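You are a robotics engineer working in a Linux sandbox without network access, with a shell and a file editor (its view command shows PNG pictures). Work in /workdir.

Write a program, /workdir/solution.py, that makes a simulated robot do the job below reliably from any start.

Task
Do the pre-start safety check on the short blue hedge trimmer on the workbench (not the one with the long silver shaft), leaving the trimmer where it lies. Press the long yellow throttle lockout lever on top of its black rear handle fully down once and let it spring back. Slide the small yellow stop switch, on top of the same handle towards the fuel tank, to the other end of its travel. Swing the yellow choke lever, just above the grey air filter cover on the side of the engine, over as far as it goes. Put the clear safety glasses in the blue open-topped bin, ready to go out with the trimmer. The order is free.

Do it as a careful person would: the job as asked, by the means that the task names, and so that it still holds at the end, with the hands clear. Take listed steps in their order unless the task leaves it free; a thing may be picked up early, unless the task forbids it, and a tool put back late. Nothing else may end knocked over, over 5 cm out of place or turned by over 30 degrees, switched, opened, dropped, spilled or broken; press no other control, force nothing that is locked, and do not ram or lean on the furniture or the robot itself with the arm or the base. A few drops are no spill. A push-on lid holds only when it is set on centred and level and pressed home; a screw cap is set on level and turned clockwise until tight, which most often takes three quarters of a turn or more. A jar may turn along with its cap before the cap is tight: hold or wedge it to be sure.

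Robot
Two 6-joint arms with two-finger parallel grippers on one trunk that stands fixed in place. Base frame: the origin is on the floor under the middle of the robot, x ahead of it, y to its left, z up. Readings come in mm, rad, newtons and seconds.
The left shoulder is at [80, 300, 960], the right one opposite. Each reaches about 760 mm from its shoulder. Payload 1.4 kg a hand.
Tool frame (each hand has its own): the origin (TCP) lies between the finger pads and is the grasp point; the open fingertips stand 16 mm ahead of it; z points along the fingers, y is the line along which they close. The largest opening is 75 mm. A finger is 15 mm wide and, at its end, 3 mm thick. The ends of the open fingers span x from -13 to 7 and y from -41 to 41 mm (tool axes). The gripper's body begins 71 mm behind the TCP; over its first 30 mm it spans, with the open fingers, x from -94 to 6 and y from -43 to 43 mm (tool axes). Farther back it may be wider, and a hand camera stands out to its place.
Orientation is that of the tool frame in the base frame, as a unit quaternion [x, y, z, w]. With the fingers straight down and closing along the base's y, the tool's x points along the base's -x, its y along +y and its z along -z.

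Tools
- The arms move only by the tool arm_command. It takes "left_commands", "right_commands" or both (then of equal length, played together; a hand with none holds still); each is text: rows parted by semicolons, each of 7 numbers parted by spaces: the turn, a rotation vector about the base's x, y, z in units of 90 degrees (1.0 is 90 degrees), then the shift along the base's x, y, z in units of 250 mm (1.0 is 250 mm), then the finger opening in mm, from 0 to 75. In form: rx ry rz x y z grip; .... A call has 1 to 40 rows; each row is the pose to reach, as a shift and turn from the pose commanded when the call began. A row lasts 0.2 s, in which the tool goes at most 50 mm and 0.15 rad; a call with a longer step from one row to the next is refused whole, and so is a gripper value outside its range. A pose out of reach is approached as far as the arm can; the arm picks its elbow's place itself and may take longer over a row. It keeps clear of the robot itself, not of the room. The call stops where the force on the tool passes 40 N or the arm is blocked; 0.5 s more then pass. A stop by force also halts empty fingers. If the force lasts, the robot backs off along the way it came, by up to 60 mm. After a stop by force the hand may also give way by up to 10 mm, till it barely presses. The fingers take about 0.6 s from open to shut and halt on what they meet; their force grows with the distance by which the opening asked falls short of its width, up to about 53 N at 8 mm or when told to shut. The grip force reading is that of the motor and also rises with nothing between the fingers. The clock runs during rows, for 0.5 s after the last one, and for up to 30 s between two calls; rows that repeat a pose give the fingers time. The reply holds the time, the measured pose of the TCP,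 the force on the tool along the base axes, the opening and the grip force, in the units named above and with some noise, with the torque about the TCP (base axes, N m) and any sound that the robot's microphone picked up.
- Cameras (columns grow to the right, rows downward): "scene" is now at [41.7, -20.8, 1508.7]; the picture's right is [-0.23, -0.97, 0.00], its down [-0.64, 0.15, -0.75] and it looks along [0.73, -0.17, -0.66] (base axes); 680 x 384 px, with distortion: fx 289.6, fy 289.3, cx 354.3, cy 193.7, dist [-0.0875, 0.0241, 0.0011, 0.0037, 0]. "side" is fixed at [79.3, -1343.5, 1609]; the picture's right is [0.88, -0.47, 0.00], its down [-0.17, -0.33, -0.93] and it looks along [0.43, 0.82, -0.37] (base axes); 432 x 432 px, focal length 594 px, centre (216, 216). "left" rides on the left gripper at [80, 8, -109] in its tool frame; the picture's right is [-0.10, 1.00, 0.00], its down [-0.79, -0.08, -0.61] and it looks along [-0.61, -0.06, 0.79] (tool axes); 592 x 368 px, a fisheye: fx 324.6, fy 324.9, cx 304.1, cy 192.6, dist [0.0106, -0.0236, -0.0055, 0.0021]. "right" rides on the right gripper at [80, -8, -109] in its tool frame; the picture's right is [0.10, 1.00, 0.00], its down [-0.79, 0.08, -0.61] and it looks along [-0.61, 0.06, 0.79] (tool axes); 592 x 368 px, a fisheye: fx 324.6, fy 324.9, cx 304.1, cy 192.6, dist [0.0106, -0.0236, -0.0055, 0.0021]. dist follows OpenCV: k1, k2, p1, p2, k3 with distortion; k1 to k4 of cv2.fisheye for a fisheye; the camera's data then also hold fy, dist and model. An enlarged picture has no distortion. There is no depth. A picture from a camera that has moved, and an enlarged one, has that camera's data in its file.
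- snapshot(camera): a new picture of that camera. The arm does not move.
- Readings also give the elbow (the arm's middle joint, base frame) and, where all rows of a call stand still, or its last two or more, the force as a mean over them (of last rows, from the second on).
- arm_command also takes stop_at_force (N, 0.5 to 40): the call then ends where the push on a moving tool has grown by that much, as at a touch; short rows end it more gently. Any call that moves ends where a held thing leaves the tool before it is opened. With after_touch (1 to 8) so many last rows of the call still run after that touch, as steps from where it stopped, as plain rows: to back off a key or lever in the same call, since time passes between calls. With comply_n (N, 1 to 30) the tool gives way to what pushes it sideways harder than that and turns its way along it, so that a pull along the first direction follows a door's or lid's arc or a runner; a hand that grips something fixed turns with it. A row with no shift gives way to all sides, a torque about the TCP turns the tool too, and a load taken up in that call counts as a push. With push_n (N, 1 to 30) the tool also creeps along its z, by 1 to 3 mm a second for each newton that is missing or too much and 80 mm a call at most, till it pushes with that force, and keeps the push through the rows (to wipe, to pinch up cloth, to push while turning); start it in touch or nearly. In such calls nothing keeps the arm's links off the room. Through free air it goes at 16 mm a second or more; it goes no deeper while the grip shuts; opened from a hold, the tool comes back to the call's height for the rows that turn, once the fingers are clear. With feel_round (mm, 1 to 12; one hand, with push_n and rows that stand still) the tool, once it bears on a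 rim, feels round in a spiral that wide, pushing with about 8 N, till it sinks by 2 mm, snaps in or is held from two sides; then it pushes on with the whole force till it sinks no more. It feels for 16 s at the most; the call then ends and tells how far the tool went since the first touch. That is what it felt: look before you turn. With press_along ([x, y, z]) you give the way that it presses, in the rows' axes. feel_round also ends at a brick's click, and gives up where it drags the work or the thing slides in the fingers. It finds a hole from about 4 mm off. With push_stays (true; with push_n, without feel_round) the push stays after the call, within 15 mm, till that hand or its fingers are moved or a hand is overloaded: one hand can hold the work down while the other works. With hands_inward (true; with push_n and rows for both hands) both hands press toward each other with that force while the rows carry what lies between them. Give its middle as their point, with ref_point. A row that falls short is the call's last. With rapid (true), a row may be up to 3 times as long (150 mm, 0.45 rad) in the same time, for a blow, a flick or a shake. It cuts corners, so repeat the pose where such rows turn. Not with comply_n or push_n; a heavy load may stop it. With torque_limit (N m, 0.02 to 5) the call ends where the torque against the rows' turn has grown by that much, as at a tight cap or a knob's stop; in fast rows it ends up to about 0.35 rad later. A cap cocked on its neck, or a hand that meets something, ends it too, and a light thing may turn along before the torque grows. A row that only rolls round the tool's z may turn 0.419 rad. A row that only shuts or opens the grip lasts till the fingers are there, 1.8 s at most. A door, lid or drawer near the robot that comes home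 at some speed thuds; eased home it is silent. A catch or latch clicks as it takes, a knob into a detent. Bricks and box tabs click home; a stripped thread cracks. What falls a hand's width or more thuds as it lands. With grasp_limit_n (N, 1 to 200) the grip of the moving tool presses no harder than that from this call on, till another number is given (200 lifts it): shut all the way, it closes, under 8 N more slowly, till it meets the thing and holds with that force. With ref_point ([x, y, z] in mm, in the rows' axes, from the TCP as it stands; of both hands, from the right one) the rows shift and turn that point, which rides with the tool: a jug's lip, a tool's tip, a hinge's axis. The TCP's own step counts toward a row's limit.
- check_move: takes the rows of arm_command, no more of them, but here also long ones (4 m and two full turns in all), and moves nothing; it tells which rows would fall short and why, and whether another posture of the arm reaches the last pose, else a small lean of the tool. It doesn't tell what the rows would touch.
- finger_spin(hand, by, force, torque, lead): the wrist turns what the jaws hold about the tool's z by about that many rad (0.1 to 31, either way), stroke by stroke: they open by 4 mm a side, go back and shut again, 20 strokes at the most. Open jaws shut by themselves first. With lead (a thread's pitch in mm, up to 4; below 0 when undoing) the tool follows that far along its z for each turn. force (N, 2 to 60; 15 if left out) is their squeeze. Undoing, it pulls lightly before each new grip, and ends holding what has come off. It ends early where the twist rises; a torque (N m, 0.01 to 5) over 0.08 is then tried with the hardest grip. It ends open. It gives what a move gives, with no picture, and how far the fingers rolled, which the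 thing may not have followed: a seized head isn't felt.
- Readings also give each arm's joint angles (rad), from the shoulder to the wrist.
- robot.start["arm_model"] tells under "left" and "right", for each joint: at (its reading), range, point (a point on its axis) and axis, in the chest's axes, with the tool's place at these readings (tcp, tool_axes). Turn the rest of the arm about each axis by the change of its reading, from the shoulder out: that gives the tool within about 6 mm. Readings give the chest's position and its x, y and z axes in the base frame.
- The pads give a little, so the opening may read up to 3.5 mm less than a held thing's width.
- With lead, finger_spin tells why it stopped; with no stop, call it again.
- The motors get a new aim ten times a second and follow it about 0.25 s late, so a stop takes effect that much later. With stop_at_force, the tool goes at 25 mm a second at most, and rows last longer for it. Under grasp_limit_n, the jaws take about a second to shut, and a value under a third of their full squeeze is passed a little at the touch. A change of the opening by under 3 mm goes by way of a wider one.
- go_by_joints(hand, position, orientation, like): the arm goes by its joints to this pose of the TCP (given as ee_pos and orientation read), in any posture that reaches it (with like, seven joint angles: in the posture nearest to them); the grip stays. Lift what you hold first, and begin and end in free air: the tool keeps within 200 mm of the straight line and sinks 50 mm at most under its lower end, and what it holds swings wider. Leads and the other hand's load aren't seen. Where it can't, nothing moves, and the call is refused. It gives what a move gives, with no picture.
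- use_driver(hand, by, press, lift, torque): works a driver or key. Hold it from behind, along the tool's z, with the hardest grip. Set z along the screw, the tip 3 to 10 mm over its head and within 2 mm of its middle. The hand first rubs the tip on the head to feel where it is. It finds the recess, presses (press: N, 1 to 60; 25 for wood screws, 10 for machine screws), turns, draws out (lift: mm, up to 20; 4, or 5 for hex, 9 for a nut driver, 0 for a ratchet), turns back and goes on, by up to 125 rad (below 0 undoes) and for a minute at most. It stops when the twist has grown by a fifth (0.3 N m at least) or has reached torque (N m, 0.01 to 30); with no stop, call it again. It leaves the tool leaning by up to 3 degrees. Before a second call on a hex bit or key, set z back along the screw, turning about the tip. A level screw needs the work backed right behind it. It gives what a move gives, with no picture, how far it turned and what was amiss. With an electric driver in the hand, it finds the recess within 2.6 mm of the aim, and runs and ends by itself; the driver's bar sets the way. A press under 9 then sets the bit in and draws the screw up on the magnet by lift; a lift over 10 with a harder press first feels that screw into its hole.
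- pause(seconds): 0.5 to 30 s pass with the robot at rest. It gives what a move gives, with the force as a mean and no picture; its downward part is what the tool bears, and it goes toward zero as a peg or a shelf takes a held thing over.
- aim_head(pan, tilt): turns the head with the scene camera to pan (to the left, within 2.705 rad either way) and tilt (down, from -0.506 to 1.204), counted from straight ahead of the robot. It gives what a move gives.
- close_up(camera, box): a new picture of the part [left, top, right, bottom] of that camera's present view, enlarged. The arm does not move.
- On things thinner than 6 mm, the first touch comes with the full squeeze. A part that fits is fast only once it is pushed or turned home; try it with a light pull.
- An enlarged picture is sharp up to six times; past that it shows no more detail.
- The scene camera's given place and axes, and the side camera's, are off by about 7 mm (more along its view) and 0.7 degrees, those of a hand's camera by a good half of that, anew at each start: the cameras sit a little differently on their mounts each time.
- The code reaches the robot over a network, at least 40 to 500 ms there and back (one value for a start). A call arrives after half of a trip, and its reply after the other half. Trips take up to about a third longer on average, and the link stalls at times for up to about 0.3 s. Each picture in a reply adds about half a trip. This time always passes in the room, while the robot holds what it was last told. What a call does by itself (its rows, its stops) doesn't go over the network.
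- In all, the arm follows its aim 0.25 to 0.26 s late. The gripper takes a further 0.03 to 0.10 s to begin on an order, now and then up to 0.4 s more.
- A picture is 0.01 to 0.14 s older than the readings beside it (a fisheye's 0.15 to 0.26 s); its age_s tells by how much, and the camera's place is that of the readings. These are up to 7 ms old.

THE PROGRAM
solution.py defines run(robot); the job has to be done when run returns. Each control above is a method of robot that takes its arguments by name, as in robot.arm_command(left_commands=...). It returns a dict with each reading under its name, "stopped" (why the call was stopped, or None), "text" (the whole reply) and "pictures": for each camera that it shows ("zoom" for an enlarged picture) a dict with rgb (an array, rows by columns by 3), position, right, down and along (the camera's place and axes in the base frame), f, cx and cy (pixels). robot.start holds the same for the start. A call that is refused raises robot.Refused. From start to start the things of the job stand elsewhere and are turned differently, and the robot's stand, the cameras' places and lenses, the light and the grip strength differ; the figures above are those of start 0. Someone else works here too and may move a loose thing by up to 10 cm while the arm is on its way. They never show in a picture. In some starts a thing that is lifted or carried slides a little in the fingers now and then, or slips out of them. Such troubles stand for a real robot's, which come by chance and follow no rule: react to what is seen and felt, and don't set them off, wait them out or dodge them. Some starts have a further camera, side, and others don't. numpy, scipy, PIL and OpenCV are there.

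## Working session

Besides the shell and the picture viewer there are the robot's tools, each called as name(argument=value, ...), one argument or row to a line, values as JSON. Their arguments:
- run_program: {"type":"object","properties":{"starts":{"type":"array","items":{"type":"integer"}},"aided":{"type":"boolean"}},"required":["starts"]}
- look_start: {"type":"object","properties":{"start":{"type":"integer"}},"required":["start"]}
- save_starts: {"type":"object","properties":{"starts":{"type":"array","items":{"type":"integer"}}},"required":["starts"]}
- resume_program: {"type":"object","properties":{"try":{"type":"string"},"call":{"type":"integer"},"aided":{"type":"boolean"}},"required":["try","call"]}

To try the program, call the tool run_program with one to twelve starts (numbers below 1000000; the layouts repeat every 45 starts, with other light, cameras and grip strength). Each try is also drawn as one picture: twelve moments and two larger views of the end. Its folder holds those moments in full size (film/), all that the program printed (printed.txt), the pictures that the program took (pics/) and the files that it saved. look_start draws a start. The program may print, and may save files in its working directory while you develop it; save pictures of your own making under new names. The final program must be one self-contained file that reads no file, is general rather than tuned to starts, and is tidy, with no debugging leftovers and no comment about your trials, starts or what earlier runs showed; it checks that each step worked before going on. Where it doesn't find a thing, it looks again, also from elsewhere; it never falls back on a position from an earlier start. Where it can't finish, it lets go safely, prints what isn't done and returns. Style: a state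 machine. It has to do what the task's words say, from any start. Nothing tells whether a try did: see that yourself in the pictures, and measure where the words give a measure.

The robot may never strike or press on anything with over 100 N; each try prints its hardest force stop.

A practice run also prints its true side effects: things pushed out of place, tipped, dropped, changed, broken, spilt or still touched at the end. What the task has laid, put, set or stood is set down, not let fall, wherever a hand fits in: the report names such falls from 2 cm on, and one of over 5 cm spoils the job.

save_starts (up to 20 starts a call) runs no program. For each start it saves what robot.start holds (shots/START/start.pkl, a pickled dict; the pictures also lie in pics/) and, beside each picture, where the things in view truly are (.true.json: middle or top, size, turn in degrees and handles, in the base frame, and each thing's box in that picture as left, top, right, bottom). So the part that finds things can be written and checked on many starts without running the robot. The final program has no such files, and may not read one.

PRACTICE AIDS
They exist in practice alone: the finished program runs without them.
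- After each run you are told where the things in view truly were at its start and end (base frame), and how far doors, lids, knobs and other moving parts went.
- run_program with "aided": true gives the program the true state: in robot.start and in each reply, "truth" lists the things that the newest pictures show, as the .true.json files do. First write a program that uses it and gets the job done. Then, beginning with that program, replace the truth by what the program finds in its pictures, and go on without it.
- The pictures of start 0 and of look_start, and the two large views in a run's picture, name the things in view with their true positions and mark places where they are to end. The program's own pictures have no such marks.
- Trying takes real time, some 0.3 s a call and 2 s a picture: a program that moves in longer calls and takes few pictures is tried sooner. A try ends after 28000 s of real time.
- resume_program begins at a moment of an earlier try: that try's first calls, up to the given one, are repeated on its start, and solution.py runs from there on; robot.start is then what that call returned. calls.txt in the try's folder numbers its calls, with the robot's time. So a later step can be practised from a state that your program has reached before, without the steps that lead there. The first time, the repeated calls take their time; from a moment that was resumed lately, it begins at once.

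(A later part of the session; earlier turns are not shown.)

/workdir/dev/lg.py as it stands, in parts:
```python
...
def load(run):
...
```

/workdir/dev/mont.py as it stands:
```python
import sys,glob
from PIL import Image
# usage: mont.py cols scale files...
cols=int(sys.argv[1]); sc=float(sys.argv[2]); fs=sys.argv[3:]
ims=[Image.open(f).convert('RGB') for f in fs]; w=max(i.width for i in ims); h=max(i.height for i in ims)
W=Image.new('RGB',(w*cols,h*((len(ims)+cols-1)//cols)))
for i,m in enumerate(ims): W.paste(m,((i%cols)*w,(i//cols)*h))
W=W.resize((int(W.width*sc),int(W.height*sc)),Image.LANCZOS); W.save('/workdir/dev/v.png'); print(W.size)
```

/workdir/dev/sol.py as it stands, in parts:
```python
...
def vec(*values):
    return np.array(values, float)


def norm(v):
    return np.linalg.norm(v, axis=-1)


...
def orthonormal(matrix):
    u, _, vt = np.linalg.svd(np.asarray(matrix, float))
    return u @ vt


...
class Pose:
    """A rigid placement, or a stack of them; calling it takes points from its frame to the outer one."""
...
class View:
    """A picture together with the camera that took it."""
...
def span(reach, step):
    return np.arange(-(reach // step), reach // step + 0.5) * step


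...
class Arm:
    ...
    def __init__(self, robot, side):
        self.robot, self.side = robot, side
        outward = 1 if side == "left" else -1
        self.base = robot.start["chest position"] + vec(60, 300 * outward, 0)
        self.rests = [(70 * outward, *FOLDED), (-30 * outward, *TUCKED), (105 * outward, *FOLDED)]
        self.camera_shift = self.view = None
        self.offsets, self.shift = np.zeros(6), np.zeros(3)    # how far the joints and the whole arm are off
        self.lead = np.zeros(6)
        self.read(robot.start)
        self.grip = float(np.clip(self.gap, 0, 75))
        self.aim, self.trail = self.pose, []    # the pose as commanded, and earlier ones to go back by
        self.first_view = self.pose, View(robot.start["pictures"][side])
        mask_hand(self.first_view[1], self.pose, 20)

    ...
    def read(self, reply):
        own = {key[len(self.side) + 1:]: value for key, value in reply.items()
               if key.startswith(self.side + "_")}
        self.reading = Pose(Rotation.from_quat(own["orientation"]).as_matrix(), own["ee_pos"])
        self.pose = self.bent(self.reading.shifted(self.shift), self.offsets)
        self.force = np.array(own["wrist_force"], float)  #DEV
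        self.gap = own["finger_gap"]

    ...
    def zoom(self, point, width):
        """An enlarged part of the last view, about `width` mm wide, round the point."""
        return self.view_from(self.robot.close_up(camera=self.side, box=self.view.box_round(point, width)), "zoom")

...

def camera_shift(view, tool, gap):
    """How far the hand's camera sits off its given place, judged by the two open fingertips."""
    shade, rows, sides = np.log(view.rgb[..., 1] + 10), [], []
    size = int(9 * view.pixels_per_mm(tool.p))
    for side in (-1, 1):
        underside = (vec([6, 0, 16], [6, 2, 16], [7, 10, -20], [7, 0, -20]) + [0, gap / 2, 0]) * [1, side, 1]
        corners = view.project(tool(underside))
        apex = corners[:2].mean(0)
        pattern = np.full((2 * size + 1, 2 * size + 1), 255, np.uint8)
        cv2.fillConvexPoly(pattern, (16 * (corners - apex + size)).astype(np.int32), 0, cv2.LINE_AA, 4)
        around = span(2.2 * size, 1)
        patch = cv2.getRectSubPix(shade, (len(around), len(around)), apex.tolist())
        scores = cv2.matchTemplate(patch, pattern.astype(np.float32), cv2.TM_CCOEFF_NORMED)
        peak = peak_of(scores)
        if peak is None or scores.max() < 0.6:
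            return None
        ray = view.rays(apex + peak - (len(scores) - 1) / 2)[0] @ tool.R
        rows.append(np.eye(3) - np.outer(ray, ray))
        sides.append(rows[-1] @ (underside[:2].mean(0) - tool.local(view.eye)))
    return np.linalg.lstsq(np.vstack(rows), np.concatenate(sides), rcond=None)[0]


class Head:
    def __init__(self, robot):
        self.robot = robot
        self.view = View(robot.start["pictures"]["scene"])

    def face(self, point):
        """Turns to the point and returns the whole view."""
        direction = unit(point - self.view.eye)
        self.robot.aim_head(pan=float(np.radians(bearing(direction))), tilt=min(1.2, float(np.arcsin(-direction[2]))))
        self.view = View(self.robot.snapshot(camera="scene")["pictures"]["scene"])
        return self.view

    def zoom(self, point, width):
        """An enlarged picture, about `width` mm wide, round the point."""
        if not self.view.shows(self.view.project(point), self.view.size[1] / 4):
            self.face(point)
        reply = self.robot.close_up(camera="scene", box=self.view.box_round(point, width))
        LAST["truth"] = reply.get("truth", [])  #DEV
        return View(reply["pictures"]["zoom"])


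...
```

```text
truly, at the end (base frame, mm): short hedge trimmer throttle lockout lever middle [679.0, -438.0, 1046.0], turned to -0.0 degrees (shut 0.0, open 9.0); short hedge trimmer stop switch middle [629.0, -488.0, 1067.0], slid to 11.0 (shut 0.0, open 11.0); short hedge trimmer choke lever middle [443.0, -575.0, 1065.0], turned to 45.0 degrees (shut 0.0, open 45.0); safety glasses middle [236.0, -839.0, 945.0], turned 145.0 degrees; parts bin middle [167.0, -877.0, 982.0], turned 112.0 degrees; short hedge trimmer filter cover knob middle [418.0, -552.0, 1023.0], turned to 0.0 degrees (shut 0.0, open 90.0); short hedge trimmer air filter cover middle [429.0, -563.0, 1024.0], turned to 0.0 degrees (shut 0.0, open 100.0); short hedge trimmer starter handle middle [524.0, -531.0, 1123.0], slid to -0.0 (shut 0.0, open 450.0); short hedge trimmer primer bulb middle [488.0, -547.0, 995.0], slid to -0.0 (shut 0.0, open 6.0)
truly, parts that move: short hedge trimmer throttle lockout lever turns from 0 (shut) to 9 (open) degrees: -0 at the start, -0 to 9 on the way, -0 at the end; short hedge trimmer stop switch slides from 0 (shut) to 11 (open) mm: -0 at the start, -0 to 11 on the way, 11 at the end; short hedge trimmer choke lever turns from 0 (shut) to 45 (open) degrees: 0 at the start, 0 to 45 on the way, 45 at the end; safety glasses right temple turns from 0 (shut) to 88 (open) degrees: -0 at the start, -0 to 0.9 on the way, 0.5 at the end; short hedge trimmer air filter cover turns from 0 (shut) to 100 (open) degrees: 0 at the start, 0 to 0 on the way, 0 at the end; short hedge trimmer primer bulb slides from 0 (shut) to 6 (open) mm: -0 at the start, -0 to -0 on the way, -0 at the end; short hedge trimmer starter handle slides from 0 (shut) to 450 (open) mm: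 -0 at the start, -0 to -0 on the way, -0 at the end; short hedge trimmer spark plug boot turns from 0 (shut) to 38 (open) degrees: -0 at the start, -0 to -0 on the way, -0 at the end
The whole job is done.

start 736: the program ran to its end; ended at 246 s after 132 calls; force stops 0; side effects: none; picture: runs/079_start736/film.png
truly, at the start (base frame, mm): short hedge trimmer throttle lockout lever middle [540.0, 234.0, 1046.0], turned to -0.0 degrees (shut 0.0, open 9.0); short hedge trimmer stop switch middle [540.0, 175.0, 1065.0], slid to -0.0 (shut 0.0, open 11.0); short hedge trimmer choke lever middle [478.0, -37.0, 1065.0], turned to 0.0 degrees (shut 0.0, open 45.0); safety glasses middle [411.0, -216.0, 941.0], turned -90.0 degrees; parts bin middle [533.0, -445.0, 982.0], turned -116.0 degrees; short hedge trimmer throttle trigger middle [540.0, 196.0, 1012.0], turned to -0.0 degrees (shut 0.0, open 22.0); short hedge trimmer fuel cap middle [540.0, 94.0, 1062.0], turned -90.0 degrees; short hedge trimmer starter handle middle [495.0, 59.0, 1123.0], slid to -0.0 (shut 0.0, open 450.0); safety glasses right temple middle [435.0, -220.0, 947.0], turned to -0.0 degrees (shut 0.0, open 88.0); short hedge trimmer primer bulb middle [482.0, 22.0, 995.0], slid to -0.0 (shut 0.0, open 6.0); safety glasses left temple middle [442.0, -211.0, 947.0], turned to -0.0 degrees (shut 0.0, open 88.0); short hedge trimmer filter cover knob middle [436.0, -31.0, 1023.0], turned to 0.0 degrees (shut 0.0, open 90.0); short hedge trimmer air filter cover middle [451.0, -31.0, 1024.0], turned to 0.0 degrees (shut 0.0, open 100.0); short hedge trimmer middle [542.0, 50.0, 1024.0], turned -90.0 degrees; short hedge trimmer spark plug boot middle [505.0, -106.0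, 1036.0], turned to -0.0 degrees (shut 0.0, open 38.0)
truly, at the end (base frame, mm): short hedge trimmer throttle lockout lever middle [540.0, 234.0, 1046.0], turned to -0.0 degrees (shut 0.0, open 9.0); short hedge trimmer stop switch middle [540.0, 164.0, 1067.0], slid to 11.0 (shut 0.0, open 11.0); short hedge trimmer choke lever middle [470.0, -30.0, 1065.0], turned to 45.0 degrees (shut 0.0, open 45.0); safety glasses middle [519.0, -434.0, 945.0], turned -36.0 degrees; parts bin middle [533.0, -445.0, 982.0], turned -116.0 degrees
truly, parts that move: short hedge trimmer throttle lockout lever turns from 0 (shut) to 9 (open) degrees: -0 at the start, -0 to 9 on the way, -0 at the end; short hedge trimmer stop switch slides from 0 (shut) to 11 (open) mm: -0 at the start, -0 to 11 on the way, 11 at the end; short hedge trimmer choke lever turns from 0 (shut) to 45 (open) degrees: 0 at the start, 0 to 45 on the way, 45 at the end; short hedge trimmer throttle trigger turns from 0 (shut) to 22 (open) degrees: -0 at the start, -0 to -0 on the way, -0 at the end; short hedge trimmer starter handle slides from 0 (shut) to 450 (open) mm: -0 at the start, -0 to -0 on the way, -0 at the end; safety glasses right temple turns from 0 (shut) to 88 (open) degrees: -0 at the start, -0 to 0.2 on the way, -0 at the end; short hedge trimmer primer bulb slides from 0 (shut) to 6 (open) mm: -0 at the start, -0 to -0 on the way, -0 at the end; safety glasses left temple turns from 0 (shut) to 88 (open) degrees: -0 at the start, -0 to 0.1 on the way, -0 at the end
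The whole job is done.

start 737: the program ran to its end; ended at 412 s after 241 calls; force stops 0; side effects: none; picture: runs/079_start737/film.png
truly, at the start (base frame, mm): short hedge trimmer throttle lockout lever middle [590.0, 246.0, 1046.0], turned to -0.0 degrees (shut 0.0, open 9.0); short hedge trimmer stop switch middle [590.0, 187.0, 1065.0], slid to -0.0 (shut 0.0, open 11.0); short hedge trimmer choke lever middle [528.0, -25.0, 1065.0], turned to 0.0 degrees (shut 0.0, open 45.0); safety glasses middle [431.0, -154.0, 941.0], turned 89.0 degrees; parts bin middle [542.0, -413.0, 982.0], turned -99.0 degrees; safety glasses left temple middle [400.0, -158.0, 947.0], turned to -0.0 degrees (shut 0.0, open 88.0); safety glasses right temple middle [407.0, -149.0, 947.0], turned to -0.0 degrees (shut 0.0, open 88.0); short hedge trimmer throttle trigger middle [590.0, 208.0, 1012.0], turned to -0.0 degrees (shut 0.0, open 22.0); short hedge trimmer filter cover knob middle [486.0, -19.0, 1023.0], turned to 0.0 degrees (shut 0.0, open 90.0); short hedge trimmer spark plug boot middle [555.0, -94.0, 1036.0], turned to -0.0 degrees (shut 0.0, open 38.0); short hedge trimmer air filter cover middle [501.0, -19.0, 1024.0], turned to 0.0 degrees (shut 0.0, open 100.0); short hedge trimmer primer bulb middle [532.0, 34.0, 995.0], slid to -0.0 (shut 0.0, open 6.0); short hedge trimmer fuel cap middle [590.0, 106.0, 1062.0], turned -90.0 degrees; short hedge trimmer middle [592.0, 62.0, 1024.0], turned -90.0 degrees; short hedge trimmer starter handle middle [545.0, 71.0, 1123.0], slid to -0.0 (shut 0.0, open 450.0)
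truly, at the end (base frame, mm): short hedge trimmer throttle lockout lever middle [590.0, 246.0, 1046.0], turned to -0.0 degrees (shut 0.0, open 9.0); short hedge trimmer stop switch middle [590.0, 176.0, 1067.0], slid to 11.0 (shut 0.0, open 11.0); short hedge trimmer choke lever middle [520.0, -18.0, 1065.0], turned to 45.0 degrees (shut 0.0, open 45.0); safety glasses middle [560.0, -419.0, 945.0], turned 10.0 degrees; parts bin middle [542.0, -413.0, 982.0], turned -99.0 degrees
truly, parts that move: short hedge trimmer throttle lockout lever turns from 0 (shut) to 9 (open) degrees: -0 at the start, -0 to 9 on the way, -0 at the end; short hedge trimmer stop switch slides from 0 (shut) to 11 (open) mm: -0 at the start, -0 to 11 on the way, 11 at the end; short hedge trimmer choke lever turns from 0 (shut) to 45 (open) degrees: 0 at the start, 0 to 45 on the way, 45 at the end; safety glasses left temple turns from 0 (shut) to 88 (open) degrees: -0 at the start, -0 to 0.4 on the way, 0.1 at the end; safety glasses right temple turns from 0 (shut) to 88 (open) degrees: -0 at the start, -0 to 0.3 on the way, -0 at the end; short hedge trimmer throttle trigger turns from 0 (shut) to 22 (open) degrees: -0 at the start, -0 to -0 on the way, -0 at the end; short hedge trimmer filter cover knob turns from 0 (shut) to 90 (open) degrees: 0 at the start, 0 to 0 on the way, 0 at the end; short hedge trimmer spark plug boot turns from 0 (shut) to 38 (open) degrees: -0 at the start, -0 to -0 on the way, -0 at the end
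Trouble: the right camera does not show the fingertips.
Trouble: the right camera does not show the fingertips.
Trouble: the right camera does not show the fingertips.
Trouble: the right camera does not show the fingertips.
Trouble: the right camera does not show the fingertips.
Trouble: the right camera does not show the fingertips.
Trouble: the right camera does not show the fingertips.
Trouble: the right camera does not show the fingertips.
The whole job is done.

start 738: the program ran to its end; ended at 228 s after 139 calls; force stops 0; side effects: none; picture: runs/079_start738/film.png
truly, at the start (base frame, mm): short hedge trimmer throttle lockout lever middle [627.0, 520.0, 1046.0], turned to -0.0 degrees (shut 0.0, open 9.0); short hedge trimmer stop switch middle [627.0, 461.0, 1065.0], slid to -0.0 (shut 0.0, open 11.0); short hedge trimmer choke lever middle [565.0, 249.0, 1065.0], turned to 0.0 degrees (shut 0.0, open 45.0); safety glasses middle [498.0, 70.0, 941.0], turned -90.0 degrees; parts bin middle [638.0, -194.0, 982.0], turned -146.0 degrees; short hedge trimmer filter cover knob middle [523.0, 255.0, 1023.0], turned to 0.0 degrees (shut 0.0, open 90.0); short hedge trimmer air filter cover middle [538.0, 255.0, 1024.0], turned to 0.0 degrees (shut 0.0, open 100.0); safety glasses left temple middle [529.0, 75.0, 947.0], turned to -0.0 degrees (shut 0.0, open 88.0); safety glasses right temple middle [522.0, 66.0, 947.0], turned to -0.0 degrees (shut 0.0, open 88.0); short hedge trimmer spark plug boot middle [592.0, 180.0, 1036.0], turned to -0.0 degrees (shut 0.0, open 38.0); short hedge trimmer middle [629.0, 336.0, 1024.0], turned -90.0 degrees; short hedge trimmer starter handle middle [582.0, 345.0, 1123.0], slid to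 -0.0 (shut 0.0, open 450.0); short hedge trimmer fuel cap middle [627.0, 380.0, 1062.0], turned -90.0 degrees; short hedge trimmer throttle trigger middle [627.0, 482.0, 1012.0], turned to -0.0 degrees (shut 0.0, open 22.0)
truly, at the end (base frame, mm): short hedge trimmer throttle lockout lever middle [627.0, 520.0, 1046.0], turned to -0.0 degrees (shut 0.0, open 9.0); short hedge trimmer stop switch middle [627.0, 450.0, 1067.0], slid to 11.0 (shut 0.0, open 11.0); short hedge trimmer choke lever middle [557.0, 256.0, 1065.0], turned to 45.0 degrees (shut 0.0, open 45.0); safety glasses middle [623.0, -150.0, 945.0], turned 161.0 degrees; parts bin middle [638.0, -194.0, 982.0], turned -146.0 degrees
truly, parts that move: short hedge trimmer throttle lockout lever turns from 0 (shut) to 9 (open) degrees: -0 at the start, -0 to 9 on the way, -0 at the end; short hedge trimmer stop switch slides from 0 (shut) to 11 (open) mm: -0 at the start, -0 to 11 on the way, 11 at the end; short hedge trimmer choke lever turns from 0 (shut) to 45 (open) degrees: 0 at the start, 0 to 45 on the way, 45 at the end; short hedge trimmer filter cover knob turns from 0 (shut) to 90 (open) degrees: 0 at the start, 0 to 0 on the way, 0 at the end; short hedge trimmer air filter cover turns from 0 (shut) to 100 (open) degrees: 0 at the start, 0 to 0.1 on the way, 0.1 at the end; safety glasses left temple turns from 0 (shut) to 88 (open) degrees: -0 at the start, -0 to 0.1 on the way, -0 at the end; safety glasses right temple turns from 0 (shut) to 88 (open) degrees: -0 at the start, -0 to 0.1 on the way, 0.1 at the end; short hedge trimmer spark plug boot turns from 0 (shut) to 38 (open) degrees: -0 at the start, -0 to -0 on the way, -0 at the end
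Trouble: the glasses could not be recognised from the hand.
The whole job is done.

start 739: the program ran to its end; ended at 231 s after 129 calls; force stops 0; side effects: none; picture: runs/079_start739/film.png
truly, at the start (base frame, mm): short hedge trimmer throttle lockout lever middle [540.0, 270.0, 1046.0], turned to -0.0 degrees (shut 0.0, open 9.0); short hedge trimmer stop switch middle [540.0, 211.0, 1065.0], slid to -0.0 (shut 0.0, open 11.0); short hedge trimmer choke lever middle [478.0, -1.0, 1065.0], turned to 0.0 degrees (shut 0.0, open 45.0); safety glasses middle [384.0, -192.0, 941.0], turned 83.0 degrees; parts bin middle [554.0, -453.0, 982.0], turned 168.0 degrees; short hedge trimmer throttle trigger middle [540.0, 232.0, 1012.0], turned to -0.0 degrees (shut 0.0, open 22.0); short hedge trimmer fuel cap middle [540.0, 130.0, 1062.0], turned -90.0 degrees; short hedge trimmer starter handle middle [495.0, 95.0, 1123.0], slid to -0.0 (shut 0.0, open 450.0); short hedge trimmer primer bulb middle [482.0, 58.0, 995.0], slid to -0.0 (shut 0.0, open 6.0); safety glasses left temple middle [353.0, -193.0, 947.0], turned to -0.0 degrees (shut 0.0, open 88.0); short hedge trimmer filter cover knob middle [436.0, 5.0, 1023.0], turned to 0.0 degrees (shut 0.0, open 90.0); safety glasses right temple middle [361.0, -185.0, 947.0], turned to -0.0 degrees (shut 0.0, open 88.0); short hedge trimmer air filter cover middle [451.0, 5.0, 1024.0], turned to 0.0 degrees (shut 0.0, open 100.0); short hedge trimmer middle [542.0, 86.0, 1024.0], turned -90.0 degrees; short hedge trimmer spark plug boot middle [505.0, -70.0, 1036.0], turned to -0.0 degrees (shut 0.0, open 38.0)
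truly, at the end (base frame, mm): short hedge trimmer throttle lockout lever middle [540.0, 270.0, 1046.0], turned to -0.0 degrees (shut 0.0, open 9.0); short hedge trimmer stop switch middle [540.0, 200.0, 1067.0], slid to 11.0 (shut 0.0, open 11.0); short hedge trimmer choke lever middle [470.0, 6.0, 1065.0], turned to 45.0 degrees (shut 0.0, open 45.0); safety glasses middle [590.0, -433.0, 945.0], turned 48.0 degrees; parts bin middle [554.0, -453.0, 982.0], turned 168.0 degrees
truly, parts that move: short hedge trimmer throttle lockout lever turns from 0 (shut) to 9 (open) degrees: -0 at the start, -0 to 9 on the way, -0 at the end; short hedge trimmer stop switch slides from 0 (shut) to 11 (open) mm: -0 at the start, -0 to 11 on the way, 11 at the end; short hedge trimmer choke lever turns from 0 (shut) to 45 (open) degrees: 0 at the start, 0 to 45 on the way, 45 at the end; short hedge trimmer throttle trigger turns from 0 (shut) to 22 (open) degrees: -0 at the start, -0 to -0 on the way, -0 at the end; short hedge trimmer starter handle slides from 0 (shut) to 450 (open) mm: -0 at the start, -0 to -0 on the way, -0 at the end; short hedge trimmer primer bulb slides from 0 (shut) to 6 (open) mm: -0 at the start, -0 to -0 on the way, -0 at the end; safety glasses left temple turns from 0 (shut) to 88 (open) degrees: -0 at the start, -0 to 0.8 on the way, 0.6 at the end; short hedge trimmer filter cover knob turns from 0 (shut) to 90 (open) degrees: 0 at the start, 0 to 0 on the way, 0 at the end
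The whole job is done.

start 740: the program ran to its end; ended at 181 s after 110 calls; force stops 0; side effects: none; picture: runs/079_start740/film.png
truly, at the start (base frame, mm): short hedge trimmer throttle lockout lever middle [590.0, 177.0, 1046.0], turned to -0.0 degrees (shut 0.0, open 9.0); short hedge trimmer stop switch middle [590.0, 118.0, 1065.0], slid to -0.0 (shut 0.0, open 11.0); short hedge trimmer choke lever middle [528.0, -94.0, 1065.0], turned to 0.0 degrees (shut 0.0, open 45.0); safety glasses middle [418.0, -156.0, 941.0], turned -69.0 degrees; parts bin middle [545.0, -547.0, 982.0], turned 158.0 degrees; safety glasses right temple middle [442.0, -152.0, 947.0], turned to -0.0 degrees (shut 0.0, open 88.0); safety glasses left temple middle [445.0, -142.0, 947.0], turned to -0.0 degrees (shut 0.0, open 88.0); short hedge trimmer filter cover knob middle [486.0, -88.0, 1023.0], turned to 0.0 degrees (shut 0.0, open 90.0); short hedge trimmer air filter cover middle [501.0, -88.0, 1024.0], turned to 0.0 degrees (shut 0.0, open 100.0); short hedge trimmer spark plug boot middle [555.0, -163.0, 1036.0], turned to -0.0 degrees (shut 0.0, open 38.0); short hedge trimmer throttle trigger middle [590.0, 139.0, 1012.0], turned to -0.0 degrees (shut 0.0, open 22.0); short hedge trimmer primer bulb middle [532.0, -35.0, 995.0], slid to -0.0 (shut 0.0, open 6.0); short hedge trimmer middle [592.0, -7.0, 1024.0], turned -90.0 degrees; short hedge trimmer fuel cap middle [590.0, 37.0, 1062.0], turned -90.0 degrees
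truly, at the end (base frame, mm): short hedge trimmer throttle lockout lever middle [590.0, 177.0, 1046.0], turned to -0.0 degrees (shut 0.0, open 9.0); short hedge trimmer stop switch middle [590.0, 107.0, 1067.0], slid to 11.0 (shut 0.0, open 11.0); short hedge trimmer choke lever middle [520.0, -87.0, 1065.0], turned to 45.0 degrees (shut 0.0, open 45.0); safety glasses middle [532.0, -532.0, 945.0], turned -141.0 degrees; parts bin middle [545.0, -547.0, 982.0], turned 158.0 degrees; safety glasses right temple middle [544.0, -553.0, 951.0], turned to -0.0 degrees (shut 0.0, open 88.0)
truly, parts that move: short hedge trimmer throttle lockout lever turns from 0 (shut) to 9 (open) degrees: -0 at the start, -0 to 9 on the way, -0 at the end; short hedge trimmer stop switch slides from 0 (shut) to 11 (open) mm: -0 at the start, -0 to 11 on the way, 11 at the end; short hedge trimmer choke lever turns from 0 (shut) to 45 (open) degrees: 0 at the start, 0 to 45 on the way, 45 at the end; safety glasses right temple turns from 0 (shut) to 88 (open) degrees: -0 at the start, -0 to -0 on the way, -0 at the end; safety glasses left temple turns from 0 (shut) to 88 (open) degrees: -0 at the start, -0 to -0 on the way, -0 at the end; short hedge trimmer filter cover knob turns from 0 (shut) to 90 (open) degrees: 0 at the start, 0 to 0 on the way, 0 at the end; short hedge trimmer air filter cover turns from 0 (shut) to 100 (open) degrees: 0 at the start, 0 to 0 on the way, 0 at the end; short hedge trimmer spark plug boot turns from 0 (shut) to 38 (open) degrees: -0 at the start, -0 to -0 on the way, -0 at the end
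The whole job is done.

start 741: the program ran to its end; ended at 170 s after 108 calls; force stops 0; side effects: none; picture: runs/079_start741/film.png
truly, at the start (base frame, mm): short hedge trimmer throttle lockout lever middle [590.0, 177.0, 1046.0], turned to -0.0 degrees (shut 0.0, open 9.0); short hedge trimmer stop switch middle [590.0, 118.0, 1065.0], slid to -0.0 (shut 0.0, open 11.0); short hedge trimmer choke lever middle [528.0, -94.0, 1065.0], turned to 0.0 degrees (shut 0.0, open 45.0); safety glasses middle [428.0, -244.0, 941.0], turned -92.0 degrees; parts bin middle [480.0, -533.0, 982.0], turned -166.0 degrees; safety glasses right temple middle [452.0, -249.0, 947.0], turned to -0.0 degrees (shut 0.0, open 88.0); safety glasses left temple middle [459.0, -241.0, 947.0], turned to -0.0 degrees (shut 0.0, open 88.0); short hedge trimmer filter cover knob middle [486.0, -88.0, 1023.0], turned to 0.0 degrees (shut 0.0, open 90.0); short hedge trimmer air filter cover middle [501.0, -88.0, 1024.0], turned to 0.0 degrees (shut 0.0, open 100.0); short hedge trimmer spark plug boot middle [555.0, -163.0, 1036.0], turned to -0.0 degrees (shut 0.0, open 38.0); short hedge trimmer throttle trigger middle [590.0, 139.0, 1012.0], turned to -0.0 degrees (shut 0.0, open 22.0); short hedge trimmer primer bulb middle [532.0, -35.0, 995.0], slid to -0.0 (shut 0.0, open 6.0); short hedge trimmer middle [592.0, -7.0, 1024.0], turned -90.0 degrees; short hedge trimmer fuel cap middle [590.0, 37.0, 1062.0], turned -90.0 degrees; short hedge trimmer starter handle middle [545.0, 2.0, 1123.0], slid to -0.0 (shut 0.0, open 450.0)
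truly, at the end (base frame, mm): short hedge trimmer throttle lockout lever middle [590.0, 177.0, 1046.0], turned to -0.0 degrees (shut 0.0, open 9.0); short hedge trimmer stop switch middle [590.0, 107.0, 1067.0], slid to 11.0 (shut 0.0, open 11.0); short hedge trimmer choke lever middle [520.0, -87.0, 1065.0], turned to 45.0 degrees (shut 0.0, open 45.0); safety glasses middle [480.0, -517.0, 945.0], turned 107.0 degrees; parts bin middle [480.0, -533.0, 982.0], turned -166.0 degrees; safety glasses left temple middle [452.0, -530.0, 951.0], turned to -0.0 degrees (shut 0.0, open 88.0); safety glasses right temple middle [456.0, -519.0, 951.0], turned to -0.0 degrees (shut 0.0, open 88.0)
truly, parts that move: short hedge trimmer throttle lockout lever turns from 0 (shut) to 9 (open) degrees: -0 at the start, -0 to 9 on the way, -0 at the end; short hedge trimmer stop switch slides from 0 (shut) to 11 (open) mm: -0 at the start, -0 to 11 on the way, 11 at the end; short hedge trimmer choke lever turns from 0 (shut) to 45 (open) degrees: 0 at the start, 0 to 45 on the way, 45 at the end; safety glasses right temple turns from 0 (shut) to 88 (open) degrees: -0 at the start, -0 to 0.1 on the way, -0 at the end; safety glasses left temple turns from 0 (shut) to 88 (open) degrees: -0 at the start, -0 to 0.1 on the way, -0 at the end; short hedge trimmer filter cover knob turns from 0 (shut) to 90 (open) degrees: 0 at the start, 0 to 0 on the way, 0 at the end; short hedge trimmer air filter cover turns from 0 (shut) to 100 (open) degrees: 0 at the start, 0 to 0 on the way, 0 at the end; short hedge trimmer spark plug boot turns from 0 (shut) to 38 (open) degrees: -0 at the start, -0 to -0 on the way, -0 at the end
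The whole job is done.

start 742: the program ran to its end; ended at 285 s after 133 calls; force stops 0; side effects: none; picture: runs/079_start742/film.png
truly, at the start (base frame, mm): short hedge trimmer throttle lockout lever middle [590.0, 203.0, 1046.0], turned to -0.0 degrees (shut 0.0, open 9.0); short hedge trimmer stop switch middle [590.0, 144.0, 1065.0], slid to -0.0 (shut 0.0, open 11.0); short hedge trimmer choke lever middle [528.0, -68.0, 1065.0], turned to 0.0 degrees (shut 0.0, open 45.0); safety glasses middle [461.0, -247.0, 941.0], turned -90.0 degrees; parts bin middle [471.0, -534.0, 982.0], turned -43.0 degrees; safety glasses right temple middle [485.0, -251.0, 947.0], turned to -0.0 degrees (shut 0.0, open 88.0); safety glasses left temple middle [492.0, -242.0, 947.0], turned to -0.0 degrees (shut 0.0, open 88.0); short hedge trimmer filter cover knob middle [486.0, -62.0, 1023.0], turned to 0.0 degrees (shut 0.0, open 90.0); short hedge trimmer spark plug boot middle [555.0, -137.0, 1036.0], turned to -0.0 degrees (shut 0.0, open 38.0); short hedge trimmer air filter cover middle [501.0, -62.0, 1024.0], turned to 0.0 degrees (shut 0.0, open 100.0); short hedge trimmer throttle trigger middle [590.0, 165.0, 1012.0], turned to -0.0 degrees (shut 0.0, open 22.0); short hedge trimmer primer bulb middle [532.0, -9.0, 995.0], slid to -0.0 (shut 0.0, open 6.0); short hedge trimmer middle [592.0, 19.0, 1024.0], turned -90.0 degrees; short hedge trimmer fuel cap middle [590.0, 63.0, 1062.0], turned -90.0 degrees; short hedge trimmer starter handle middle [545.0, 28.0, 1123.0], slid to -0.0 (shut 0.0, open 450.0)
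truly, at the end (base frame, mm): short hedge trimmer throttle lockout lever middle [590.0, 203.0, 1046.0], turned to -0.0 degrees (shut 0.0, open 9.0); short hedge trimmer stop switch middle [590.0, 133.0, 1067.0], slid to 11.0 (shut 0.0, open 11.0); short hedge trimmer choke lever middle [520.0, -61.0, 1065.0], turned to 45.0 degrees (shut 0.0, open 45.0); safety glasses middle [465.0, -544.0, 945.0], turned 32.0 degrees; parts bin middle [471.0, -534.0, 982.0], turned -43.0 degrees; safety glasses left temple middle [445.0, -520.0, 951.0], turned to 0.0 degrees (shut 0.0, open 88.0); safety glasses right temple middle [456.0, -521.0, 951.0], turned to 0.0 degrees (shut 0.0, open 88.0)
truly, parts that move: short hedge trimmer throttle lockout lever turns from 0 (shut) to 9 (open) degrees: -0 at the start, -0 to 9 on the way, -0 at the end; short hedge trimmer stop switch slides from 0 (shut) to 11 (open) mm: -0 at the start, -0 to 11 on the way, 11 at the end; short hedge trimmer choke lever turns from 0 (shut) to 45 (open) degrees: 0 at the start, 0 to 45 on the way, 45 at the end; safety glasses right temple turns from 0 (shut) to 88 (open) degrees: -0 at the start, -0 to 0.4 on the way, 0 at the end; safety glasses left temple turns from 0 (shut) to 88 (open) degrees: -0 at the start, -0 to 0.3 on the way, 0 at the end; short hedge trimmer filter cover knob turns from 0 (shut) to 90 (open) degrees: 0 at the start, 0 to 0 on the way, 0 at the end; short hedge trimmer spark plug boot turns from 0 (shut) to 38 (open) degrees: -0 at the start, -0 to -0 on the way, -0 at the end; short hedge trimmer air filter cover turns from 0 (shut) to 100 (open) degrees: 0 at the start, 0 to 0 on the way, 0 at the end
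Trouble: the glasses could not be recognised from the hand.
The whole job is done.

start 770: the program ran to its end; ended at 177 s after 110 calls; force stops 0; side effects: none; picture: runs/079_start770/film.png
truly, at the start (base frame, mm): short hedge trimmer throttle lockout lever middle [590.0, 172.0, 1046.0], turned to -0.0 degrees (shut 0.0, open 9.0); short hedge trimmer stop switch middle [590.0, 113.0, 1065.0], slid to -0.0 (shut 0.0, open 11.0); short hedge trimmer choke lever middle [528.0, -99.0, 1065.0], turned to 0.0 degrees (shut 0.0, open 45.0); safety glasses middle [410.0, -226.0, 941.0], turned -67.0 degrees; parts bin middle [545.0, -572.0, 982.0], turned -12.0 degrees; safety glasses right temple middle [433.0, -221.0, 947.0], turned to -0.0 degrees (shut 0.0, open 88.0); safety glasses left temple middle [436.0, -210.0, 947.0], turned to -0.0 degrees (shut 0.0, open 88.0); short hedge trimmer throttle trigger middle [590.0, 134.0, 1012.0], turned to -0.0 degrees (shut 0.0, open 22.0); short hedge trimmer spark plug boot middle [555.0, -168.0, 1036.0], turned to -0.0 degrees (shut 0.0, open 38.0); short hedge trimmer filter cover knob middle [486.0, -93.0, 1023.0], turned to 0.0 degrees (shut 0.0, open 90.0); short hedge trimmer air filter cover middle [501.0, -93.0, 1024.0], turned to 0.0 degrees (shut 0.0, open 100.0); short hedge trimmer primer bulb middle [532.0, -40.0, 995.0], slid to -0.0 (shut 0.0, open 6.0); short hedge trimmer fuel cap middle [590.0, 32.0, 1062.0], turned -90.0 degrees; short hedge trimmer middle [592.0, -12.0, 1024.0], turned -90.0 degrees
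truly, at the end (base frame, mm): short hedge trimmer throttle lockout lever middle [590.0, 172.0, 1046.0], turned to -0.0 degrees (shut 0.0, open 9.0); short hedge trimmer stop switch middle [590.0, 102.0, 1067.0], slid to 11.0 (shut 0.0, open 11.0); short hedge trimmer choke lever middle [520.0, -92.0, 1065.0], turned to 45.0 degrees (shut 0.0, open 45.0); safety glasses middle [551.0, -555.0, 945.0], turned -60.0 degrees; parts bin middle [545.0, -572.0, 982.0], turned -12.0 degrees
truly, parts that move: short hedge trimmer throttle lockout lever turns from 0 (shut) to 9 (open) degrees: -0 at the start, -0 to 9 on the way, -0 at the end; short hedge trimmer stop switch slides from 0 (shut) to 11 (open) mm: -0 at the start, -0 to 11 on the way, 11 at the end; short hedge trimmer choke lever turns from 0 (shut) to 45 (open) degrees: 0 at the start, 0 to 45 on the way, 45 at the end; safety glasses right temple turns from 0 (shut) to 88 (open) degrees: -0 at the start, -0 to 0.3 on the way, -0 at the end; safety glasses left temple turns from 0 (shut) to 88 (open) degrees: -0 at the start, -0 to 0.1 on the way, -0 at the end; short hedge trimmer throttle trigger turns from 0 (shut) to 22 (open) degrees: -0 at the start, -0 to -0 on the way, -0 at the end; short hedge trimmer spark plug boot turns from 0 (shut) to 38 (open) degrees: -0 at the start, -0 to -0 on the way, -0 at the end; short hedge trimmer filter cover knob turns from 0 (shut) to 90 (open) degrees: 0 at the start, 0 to 0 on the way, 0 at the end
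The whole job is done.
```

```bash
cd /workdir/runs/079_start737; grep -n "shift\|correct" notes.txt | tr '\n' '|'; echo; python3 - <<'E'
import glob,json
fs=[f for f in sorted(glob.glob('pics/*zoom.json')) if json.load(open(f))['along'][2]>0.5]
print(len(fs),fs[:4],fs[-1])
import os
os.system('python3 /workdir/dev/mont.py 4 0.6 '+' '.join(f.replace('.json','.png') for f in fs[:3]+fs[-1:]))
E
cd ../079_start733; grep -n -B22 "TROUBLE" notes.txt | cut -c1-190
```

```text
12:shift right None|14:shift right None|16:shift right None|28:shift right None|30:shift right None|32:shift right None|44:shift right None|46:shift right None|48:shift right None|60:shift right None|62:shift right None|64:shift right None|76:shift right None|78:shift right None|80:shift right None|92:shift right None|94:shift right None|96:shift right None|108:shift right None|110:shift right None|112:shift right None|124:shift right None|126:shift right None|128:shift right None|140:shift right None|142:shift right [13.2 -4.6 -2.3]|145:correct right [ 0.  -0.1 -4. ] [-5. 15. -1.]|207:shift left [ 3.  -2.  -0.7]|210:correct left [ 2.4  0.2 -1.9] [ 2. 14. -2.]|
(1420, 355)
27 ['pics/019_zoom.json', 'pics/022_zoom.json', 'pics/024_zoom.json', 'pics/038_zoom.json'] pics/209_zoom.json
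109-gap 18.6
110- L37 t 68/76 j=3/1 tip=[-63  74 165] gap=36
111-   switch 1.05 -15 -14 -4 8 19 26 23
112-TASK choke 1
113-choke left 0 13
114-  travel left 13 [102.  42. 292.]
115- L38 t 72/80 j=3/1 tip=[-142 -110  171] gap=75
116-   bring 0 [ 43.   1. -17.] [-1. -0.  2.] want [ 3.7  8.4 -8.6  1.3  3.5  0.3] got [ 3.8  8.7 -8.6  1.   3.5  0.5] lead [0.3 0.1 0.  0.  0.5 0.4] [-6.  4. -3.]
117- L39 t 64/68 j=1/1 tip=[ -99 -109  151] gap=75
118-   bring 1 [-0.  0.  3.] [-2. -0.  1.] want [ 0.   0.  -0.  -0.6 -0.3  0. ] got [ 0.1  0.1 -0.3 -0.2 -0.2 -0.1] lead [ 0.   0.   0.  -0.6 -0.5  0. ] [-5.  4. -2.]
119- L40 t 62/67 j=0/0 tip=[ -97 -108  153] gap=75
120-   bring 0 [13. -2. -6.] [ 1.  1. -3.] want [ 0.9  3.1 -3.7  1.3  1.2 -0.1] got [ 0.7  3.  -4.2  1.8  1.  -0.1] lead [ 0.   0.   0.   0.6  0.5 -0.2] [-2.  1.  0.]
121-   bring 1 [ 1.  1. -3.] [ 1.  0. -3.] want [ 0.  -0.   0.   0.7  0.1  0. ] got [ 0.1 -0.1  0.1  0.   0.2  0.1] lead [ 0. -0.  0.  0.  0. -0.] [-2.  2.  0.]
122-   bring 2 [ 1.  0. -3.] [ 2. -0. -1.] want [-0.   0.  -0.   0.5  0.2 -0. ] got [ 0.   0.1 -0.2  0.8  0.2  0.1] lead [-0. -0. -0.  0.  0. -0.] [-2.  1. -1.]
123- L41 t 50/56 j=0/0 tip=[ -86 -111  147] gap=75
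124-   bring 0 [18. -0. -3.] [ 3. -0.  3.] want [ 1.2  3.5 -3.8 -0.7  0.8  0.4] got [ 1.   3.3 -3.4 -0.2  0.6  0.3] lead [ 0.   0.  -0.  -0.6  0.   0.2] [-8.  4. -2.]
125-   bring 1 [ 3. -0.  3.] [ 1. -1.  3.] want [-0.   0.   0.  -1.  -0.3 -0. ] got [ 0.   0.3 -0.7  0.4 -0.4  0.1] lead [ 0.  -0.   0.   0.  -0.5  0. ] [-3.  2.  0.]
126-   bring 2 [ 1. -1.  3.] [ 1. -1.  3.] want [ 0.   0.  -0.  -0.8  0.1  0. ] got [ 0.   0.   0.  -0.1  0.1 -0.1] lead [0.  0.  0.  0.  0.4 0. ] [-5.  4. -1.]
127- L42 t 53/56 j=0/0 tip=[ -69 -110  141] gap=75
128-   bring 3 [ 1. -1.  3.] [ 1. -1.  2.] want [ 0.   0.  -0.  -0.8 -0.1 -0. ] got [-0.1  0.   0.  -0.2 -0.3  0.2] lead [ 0.   0.   0.   0.  -0.3 -0. ] [-4.  2.  1.]
129-   bring 4 [ 1. -1.  2.] [ 1. -1.  2.] want [ 0.   0.  -0.  -0.7 -0.   0. ] got [ 0.   0.1 -0.1  0.1  0.   0. ] lead [ 0.  0.  0.  0. -0.  0.] [-6.  3. -1.]
130-   bring 5 [ 1. -1.  2.] [ 1. -1.  2.] want [-0.  -0.   0.  -0.7  0.  -0. ] got [ 0.   0.   0.  -0.   0.1  0.3] lead [-0. -0.  0.  0.  0. -0.] [-12.   7.  -2.]
131:TROUBLE the hand could not be lined up with the trimmer
```

View /workdir/dev/v.png

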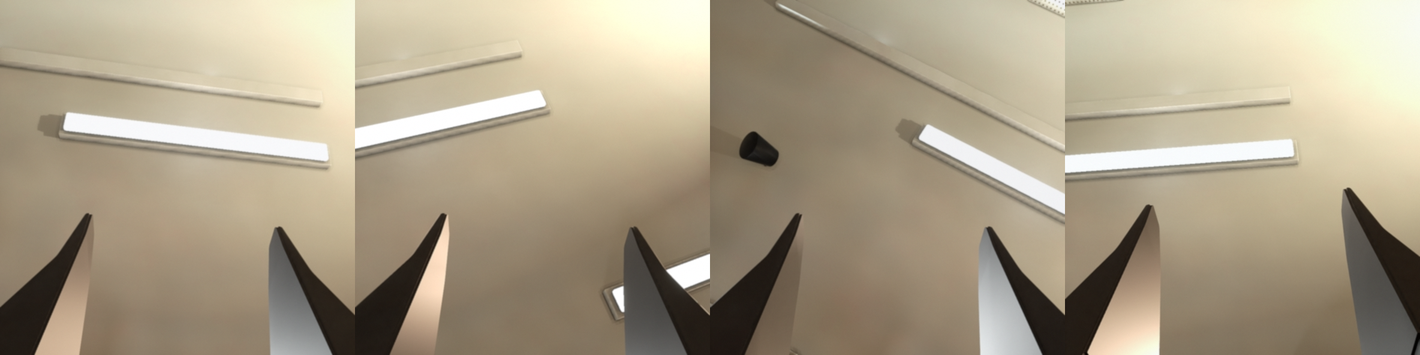

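```bash
cd /workdir/runs; ls 079_start737/pics | head -20 | tr '\n' ' '; cat 079_start737/pics/019_zoom.json; echo; cat 079_start737/pics/000_right.json; echo; python3 - <<'E'
import glob,re,numpy as np
S=[];none=0
for f in sorted(glob.glob('0[4-7]*_start*/notes.txt')):
    for l in open(f):
        if l.startswith('shift'):
            if 'None' in l: none+=1; print(f,end=' ') if '737' not in f else None
            else: S.append([float(x) for x in re.findall(r'-?\d+\.?\d*',l)])
S=np.array(S); print(len(S),none,S.mean(0),S.std(0),np.abs(S).max(0), np.sort(np.abs(S).max(1))[-10:])
E
grep -n "class View" -A75 /workdir/dev/src/10_geom.py; grep -n "def peak_of" -A14 /workdir/dev/src/*.py
```

```text
000_left.json 000_left.png 000_right.json 000_right.png 000_scene.json 000_scene.png 000_side.json 000_side.png 010_scene.json 010_scene.png 011_zoom.json 011_zoom.png 012_zoom.json 012_zoom.png 013_zoom.json 013_zoom.png 014_zoom.json 014_zoom.png 017_scene.json 017_scene.png {"position": [378.7, -300.9, 1322.1], "right": [0.0193, 0.996, -0.0876], "down": [-0.9149, 0.053, 0.4001], "along": [0.4031, 0.0725, 0.9123], "f": 626.5, "cx": 295.9, "cy": 400.8, "age_s": 0.232}
{"position": [218.8, -252.2, 993.4], "right": [-0.0976, 0.9952, 0.0049], "down": [0.7846, 0.074, 0.6156], "along": [0.6122, 0.064, -0.7881], "f": 324.6, "cx": 304.1, "cy": 192.6, "fy": 324.9, "dist": [0.0106, -0.0236, -0.0055, 0.0021], "model": "fisheye", "age_s": 0.23}
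295 25 [0.23457627 0.22542373 1.60372881] [3.56930764 2.65255829 4.1294502 ] [13.2  8.3 12.5] [10.5 10.9 11.  11.4 11.5 11.7 12.  12.4 12.5 13.2]
140:class View:
141-    """A picture together with the camera that took it."""
142-
143-    def __init__(self, picture):
144-        self.rgb = np.asarray(picture["rgb"], np.float32)
145-        self.size = np.array(self.rgb.shape[1::-1])
146-        self.eye = np.array(picture["position"], float)
147-        self.axes = orthonormal([picture["right"], picture["down"], picture["along"]])
148-        self.focal = vec(picture["f"], picture.get("fy", picture["f"]))
149-        self.centre = vec(picture["cx"], picture["cy"])
150-        self.fisheye = picture.get("model") == "fisheye"
151-        self.dist = np.array(picture.get("dist", np.zeros(5)), float)
152-        self.blind = np.zeros(self.rgb.shape[:2], np.uint8)
153-
154-    @functools.cached_property
155-    def yellow_edges(self):
156-        return edge_rating((self.rgb[..., :2].min(-1) - self.rgb[..., 2]) / 12, yellowness(self.rgb))
157-
158-    @functools.cached_property
159-    def blue_edges(self):
160-        return edge_rating((self.rgb[..., 2] - self.rgb[..., 0]) / 12, blueness(self.rgb))
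161-
162-    @functools.cached_property
163-    def bin_edges(self):
164-        return edge_rating((self.rgb[..., 2] - self.rgb[..., 0]) / 12, 2 * coolness(self.rgb))
165-
166-    @functools.cached_property
167-    def white_edges(self):
168-        level = 5 * np.log(self.rgb.min(-1) + 10)
169-        return edge_rating(level, level / 2)
170-
171-    def project(self, points):
172-        x, y, z = np.moveaxis((np.asarray(points, float) - self.eye) @ self.axes.T, -1, 0)
173-        if self.fisheye:
174-            r = np.hypot(x, y) + 1e-9
175-            angle = np.arctan2(r, z)
176-            scale = angle * np.polyval([*self.dist[3::-1], 1], np.minimum(angle, 1.3) ** 2) / r
177-            u, v = x * scale, y * scale
178-        else:
179-            k1, k2, p1, p2, k3 = self.dist
180-            x, y = (np.clip(c / np.maximum(z, 1e-3), -3, 3) for c in (x, y))
181-            r2 = x * x + y * y
182-            radial = np.polyval([k3, k2, k1, 1], np.minimum(r2, 3))
183-            u = x * radial + 2 * p1 * x * y + p2 * (r2 + 2 * x * x)
184-            v = y * radial + p1 * (r2 + 2 * y * y) + 2 * p2 * x * y
185-        return np.stack([u, v], -1) * self.focal + self.centre
186-
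187-    def rays(self, pixels):
188-        flat = ((np.asarray(pixels, float) - self.centre) / self.focal).reshape(-1, 1, 2)
189-        undistort = cv2.fisheye.undistortPoints if self.fisheye else cv2.undistortPoints
190-        flat = undistort(flat, np.eye(3), self.dist).reshape(-1, 2)
191-        return unit(np.c_[flat, np.ones(len(flat))] @ self.axes)
192-
193-    def on_level(self, pixels, z):
194-        """Where the rays through the pixels meet the level plane at height z."""
195-        rays = self.rays(pixels)
196-        return self.eye + rays * ((z - self.eye[2]) / np.minimum(rays[:, 2], -1e-3))[:, None]
197-
198-    def facing(self, point):
199-        """The camera's axes, turned to look at the point."""
200-        along = unit(point - self.eye)
201-        right = unit(np.cross(self.axes[1], along))
202-        return np.array([right, np.cross(along, right), along])
203-
204-    def pixels_per_mm(self, points):
205-        offset = np.asarray(points, float) - self.eye
206-        return self.focal[0] / (norm(offset) if self.fisheye else np.abs(offset @ self.axes[2]))
207-
208-    def box_round(self, point, width):
209-        """A part of the picture, about `width` mm wide, round the point."""
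210-        half = self.size * min(0.49, width * self.pixels_per_mm(point) / self.size[0] / 2)
211-        middle = np.clip(self.project(point), half, self.size - half)
212-        return np.r_[middle - half, middle + half].astype(int).tolist()
213-
214-    def silhouette(self, corners, radius):
215-        """A mask of the convex body that has these corners and is rounded by the radius."""
/workdir/dev/src/10_geom.py:263:def peak_of(scores):
/workdir/dev/src/10_geom.py-264-    """The (column, row) of the highest score, to a fraction of a cell, or None at the border."""
/workdir/dev/src/10_geom.py-265-    row, col = np.unravel_index(scores.argmax(), scores.shape)
/workdir/dev/src/10_geom.py-266-    if not (0 < row < scores.shape[0] - 1 and 0 < col < scores.shape[1] - 1):
/workdir/dev/src/10_geom.py-267-        return None
/workdir/dev/src/10_geom.py-268-    lines = scores[row, col - 1:col + 2], scores[row - 1:row + 2, col]
/workdir/dev/src/10_geom.py-269-    return vec(col, row) + [0.5 * (a - c) / min(a - 2 * b + c, -1e-9) for a, b, c in lines]
```

```bash
cd /workdir/dev; cat > cs.py <<'E'
import glob,re,collections,sys,numpy as np
for pat in sys.argv[1:]:
    n=[];z=[];y=[]
    for f in sorted(glob.glob(f'/workdir/runs/{pat}_start*/notes.txt')):
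        for part in open(f).read().split('TASK ')[1:]:
            if not part.startswith('choke'): continue
            body=re.split(r'\n  push|\nTROUBLE',part)[0]
            steps=body.split('   bring 0')
            if len(steps)<4: continue
            n.append(steps[3].count('bring')+1)
            e=re.findall(r'\[([^\]]*)\]',steps[3])[1]
            z.append([float(x) for x in e.split()])
    print(pat,len(n),'attempts',sorted(collections.Counter(n).items()),'first err',np.mean(z,0).round(2),np.std(z,0).round(2))
E
python3 cs.py '06[0-9]' '07[0-4]' 079
cat > cw.py <<'E'
import glob,json,sys
from sol import *
import sol
from PIL import Image
src=open('sol.py').read()
i=src.index('def camera_shift'); j=src.index('class Head')
fns={}
for w in (2.2,3.0):
    ns=dict(vars(sol)); exec(re.sub(r'span\([\d.]+ \* size',f'span({w} * size',src[i:j]) if (re:=__import__('re')) else '',ns); fns[w]=ns['camera_shift']
diffs=[];cnt=0
for d in sorted(glob.glob('/workdir/runs/0[6-7]*_start*')):
    if not glob.glob(d+'/pics/000_left.json'): continue
    for f in sorted(glob.glob(d+'/pics/*zoom.json')):
        p=json.load(open(f))
        if p['along'][2]<0.6: continue
        p['rgb']=np.array(Image.open(f.replace('.json','.png')).convert('RGB'))
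        v=View(p)
        # which hand: by the camera's side of the robot
        s=1 if v.eye[1]>0 else -1
        M=orthonormal([[-0.0995*s,0.995,0],[-0.788,-0.0788*s,-0.61],[-0.607,-0.0607*s,0.792]])
        R=v.axes.T@M; tool=Pose(R,v.eye-R@vec(80,8*s,-109))
        a,b=(fns[w](v,tool,75) for w in (2.2,3.0)); cnt+=1
        if a is None or b is None or norm(a-b)>0.3: print(f[14:],a if a is None else a.round(1),b if b is None else b.round(1))
print(cnt)
E
python3 cw.py 2>&1 | tail -40
```

```text
06[0-9] 36 attempts [(1, 11), (2, 12), (3, 6), (4, 4), (6, 1), (9, 1), (13, 1)] first err [1.22 0.06 0.03] [0.95 0.74 1.88]
07[0-4] 23 attempts [(1, 10), (2, 8), (3, 3), (6, 1), (9, 1)] first err [1.17 0.26 0.  ] [0.87 0.85 1.53]
079 13 attempts [(1, 5), (2, 4), (3, 1), (4, 1), (6, 2)] first err [ 1.54 -0.08  0.15] [1.22 0.73 1.7 ]
079_start737/pics/024_zoom.json None [12.7 -3.8 -0.9]
079_start737/pics/079_zoom.json None [12.7 -3.9 -0.6]
079_start737/pics/115_zoom.json None [12.7 -3.9 -0.6]
254
```

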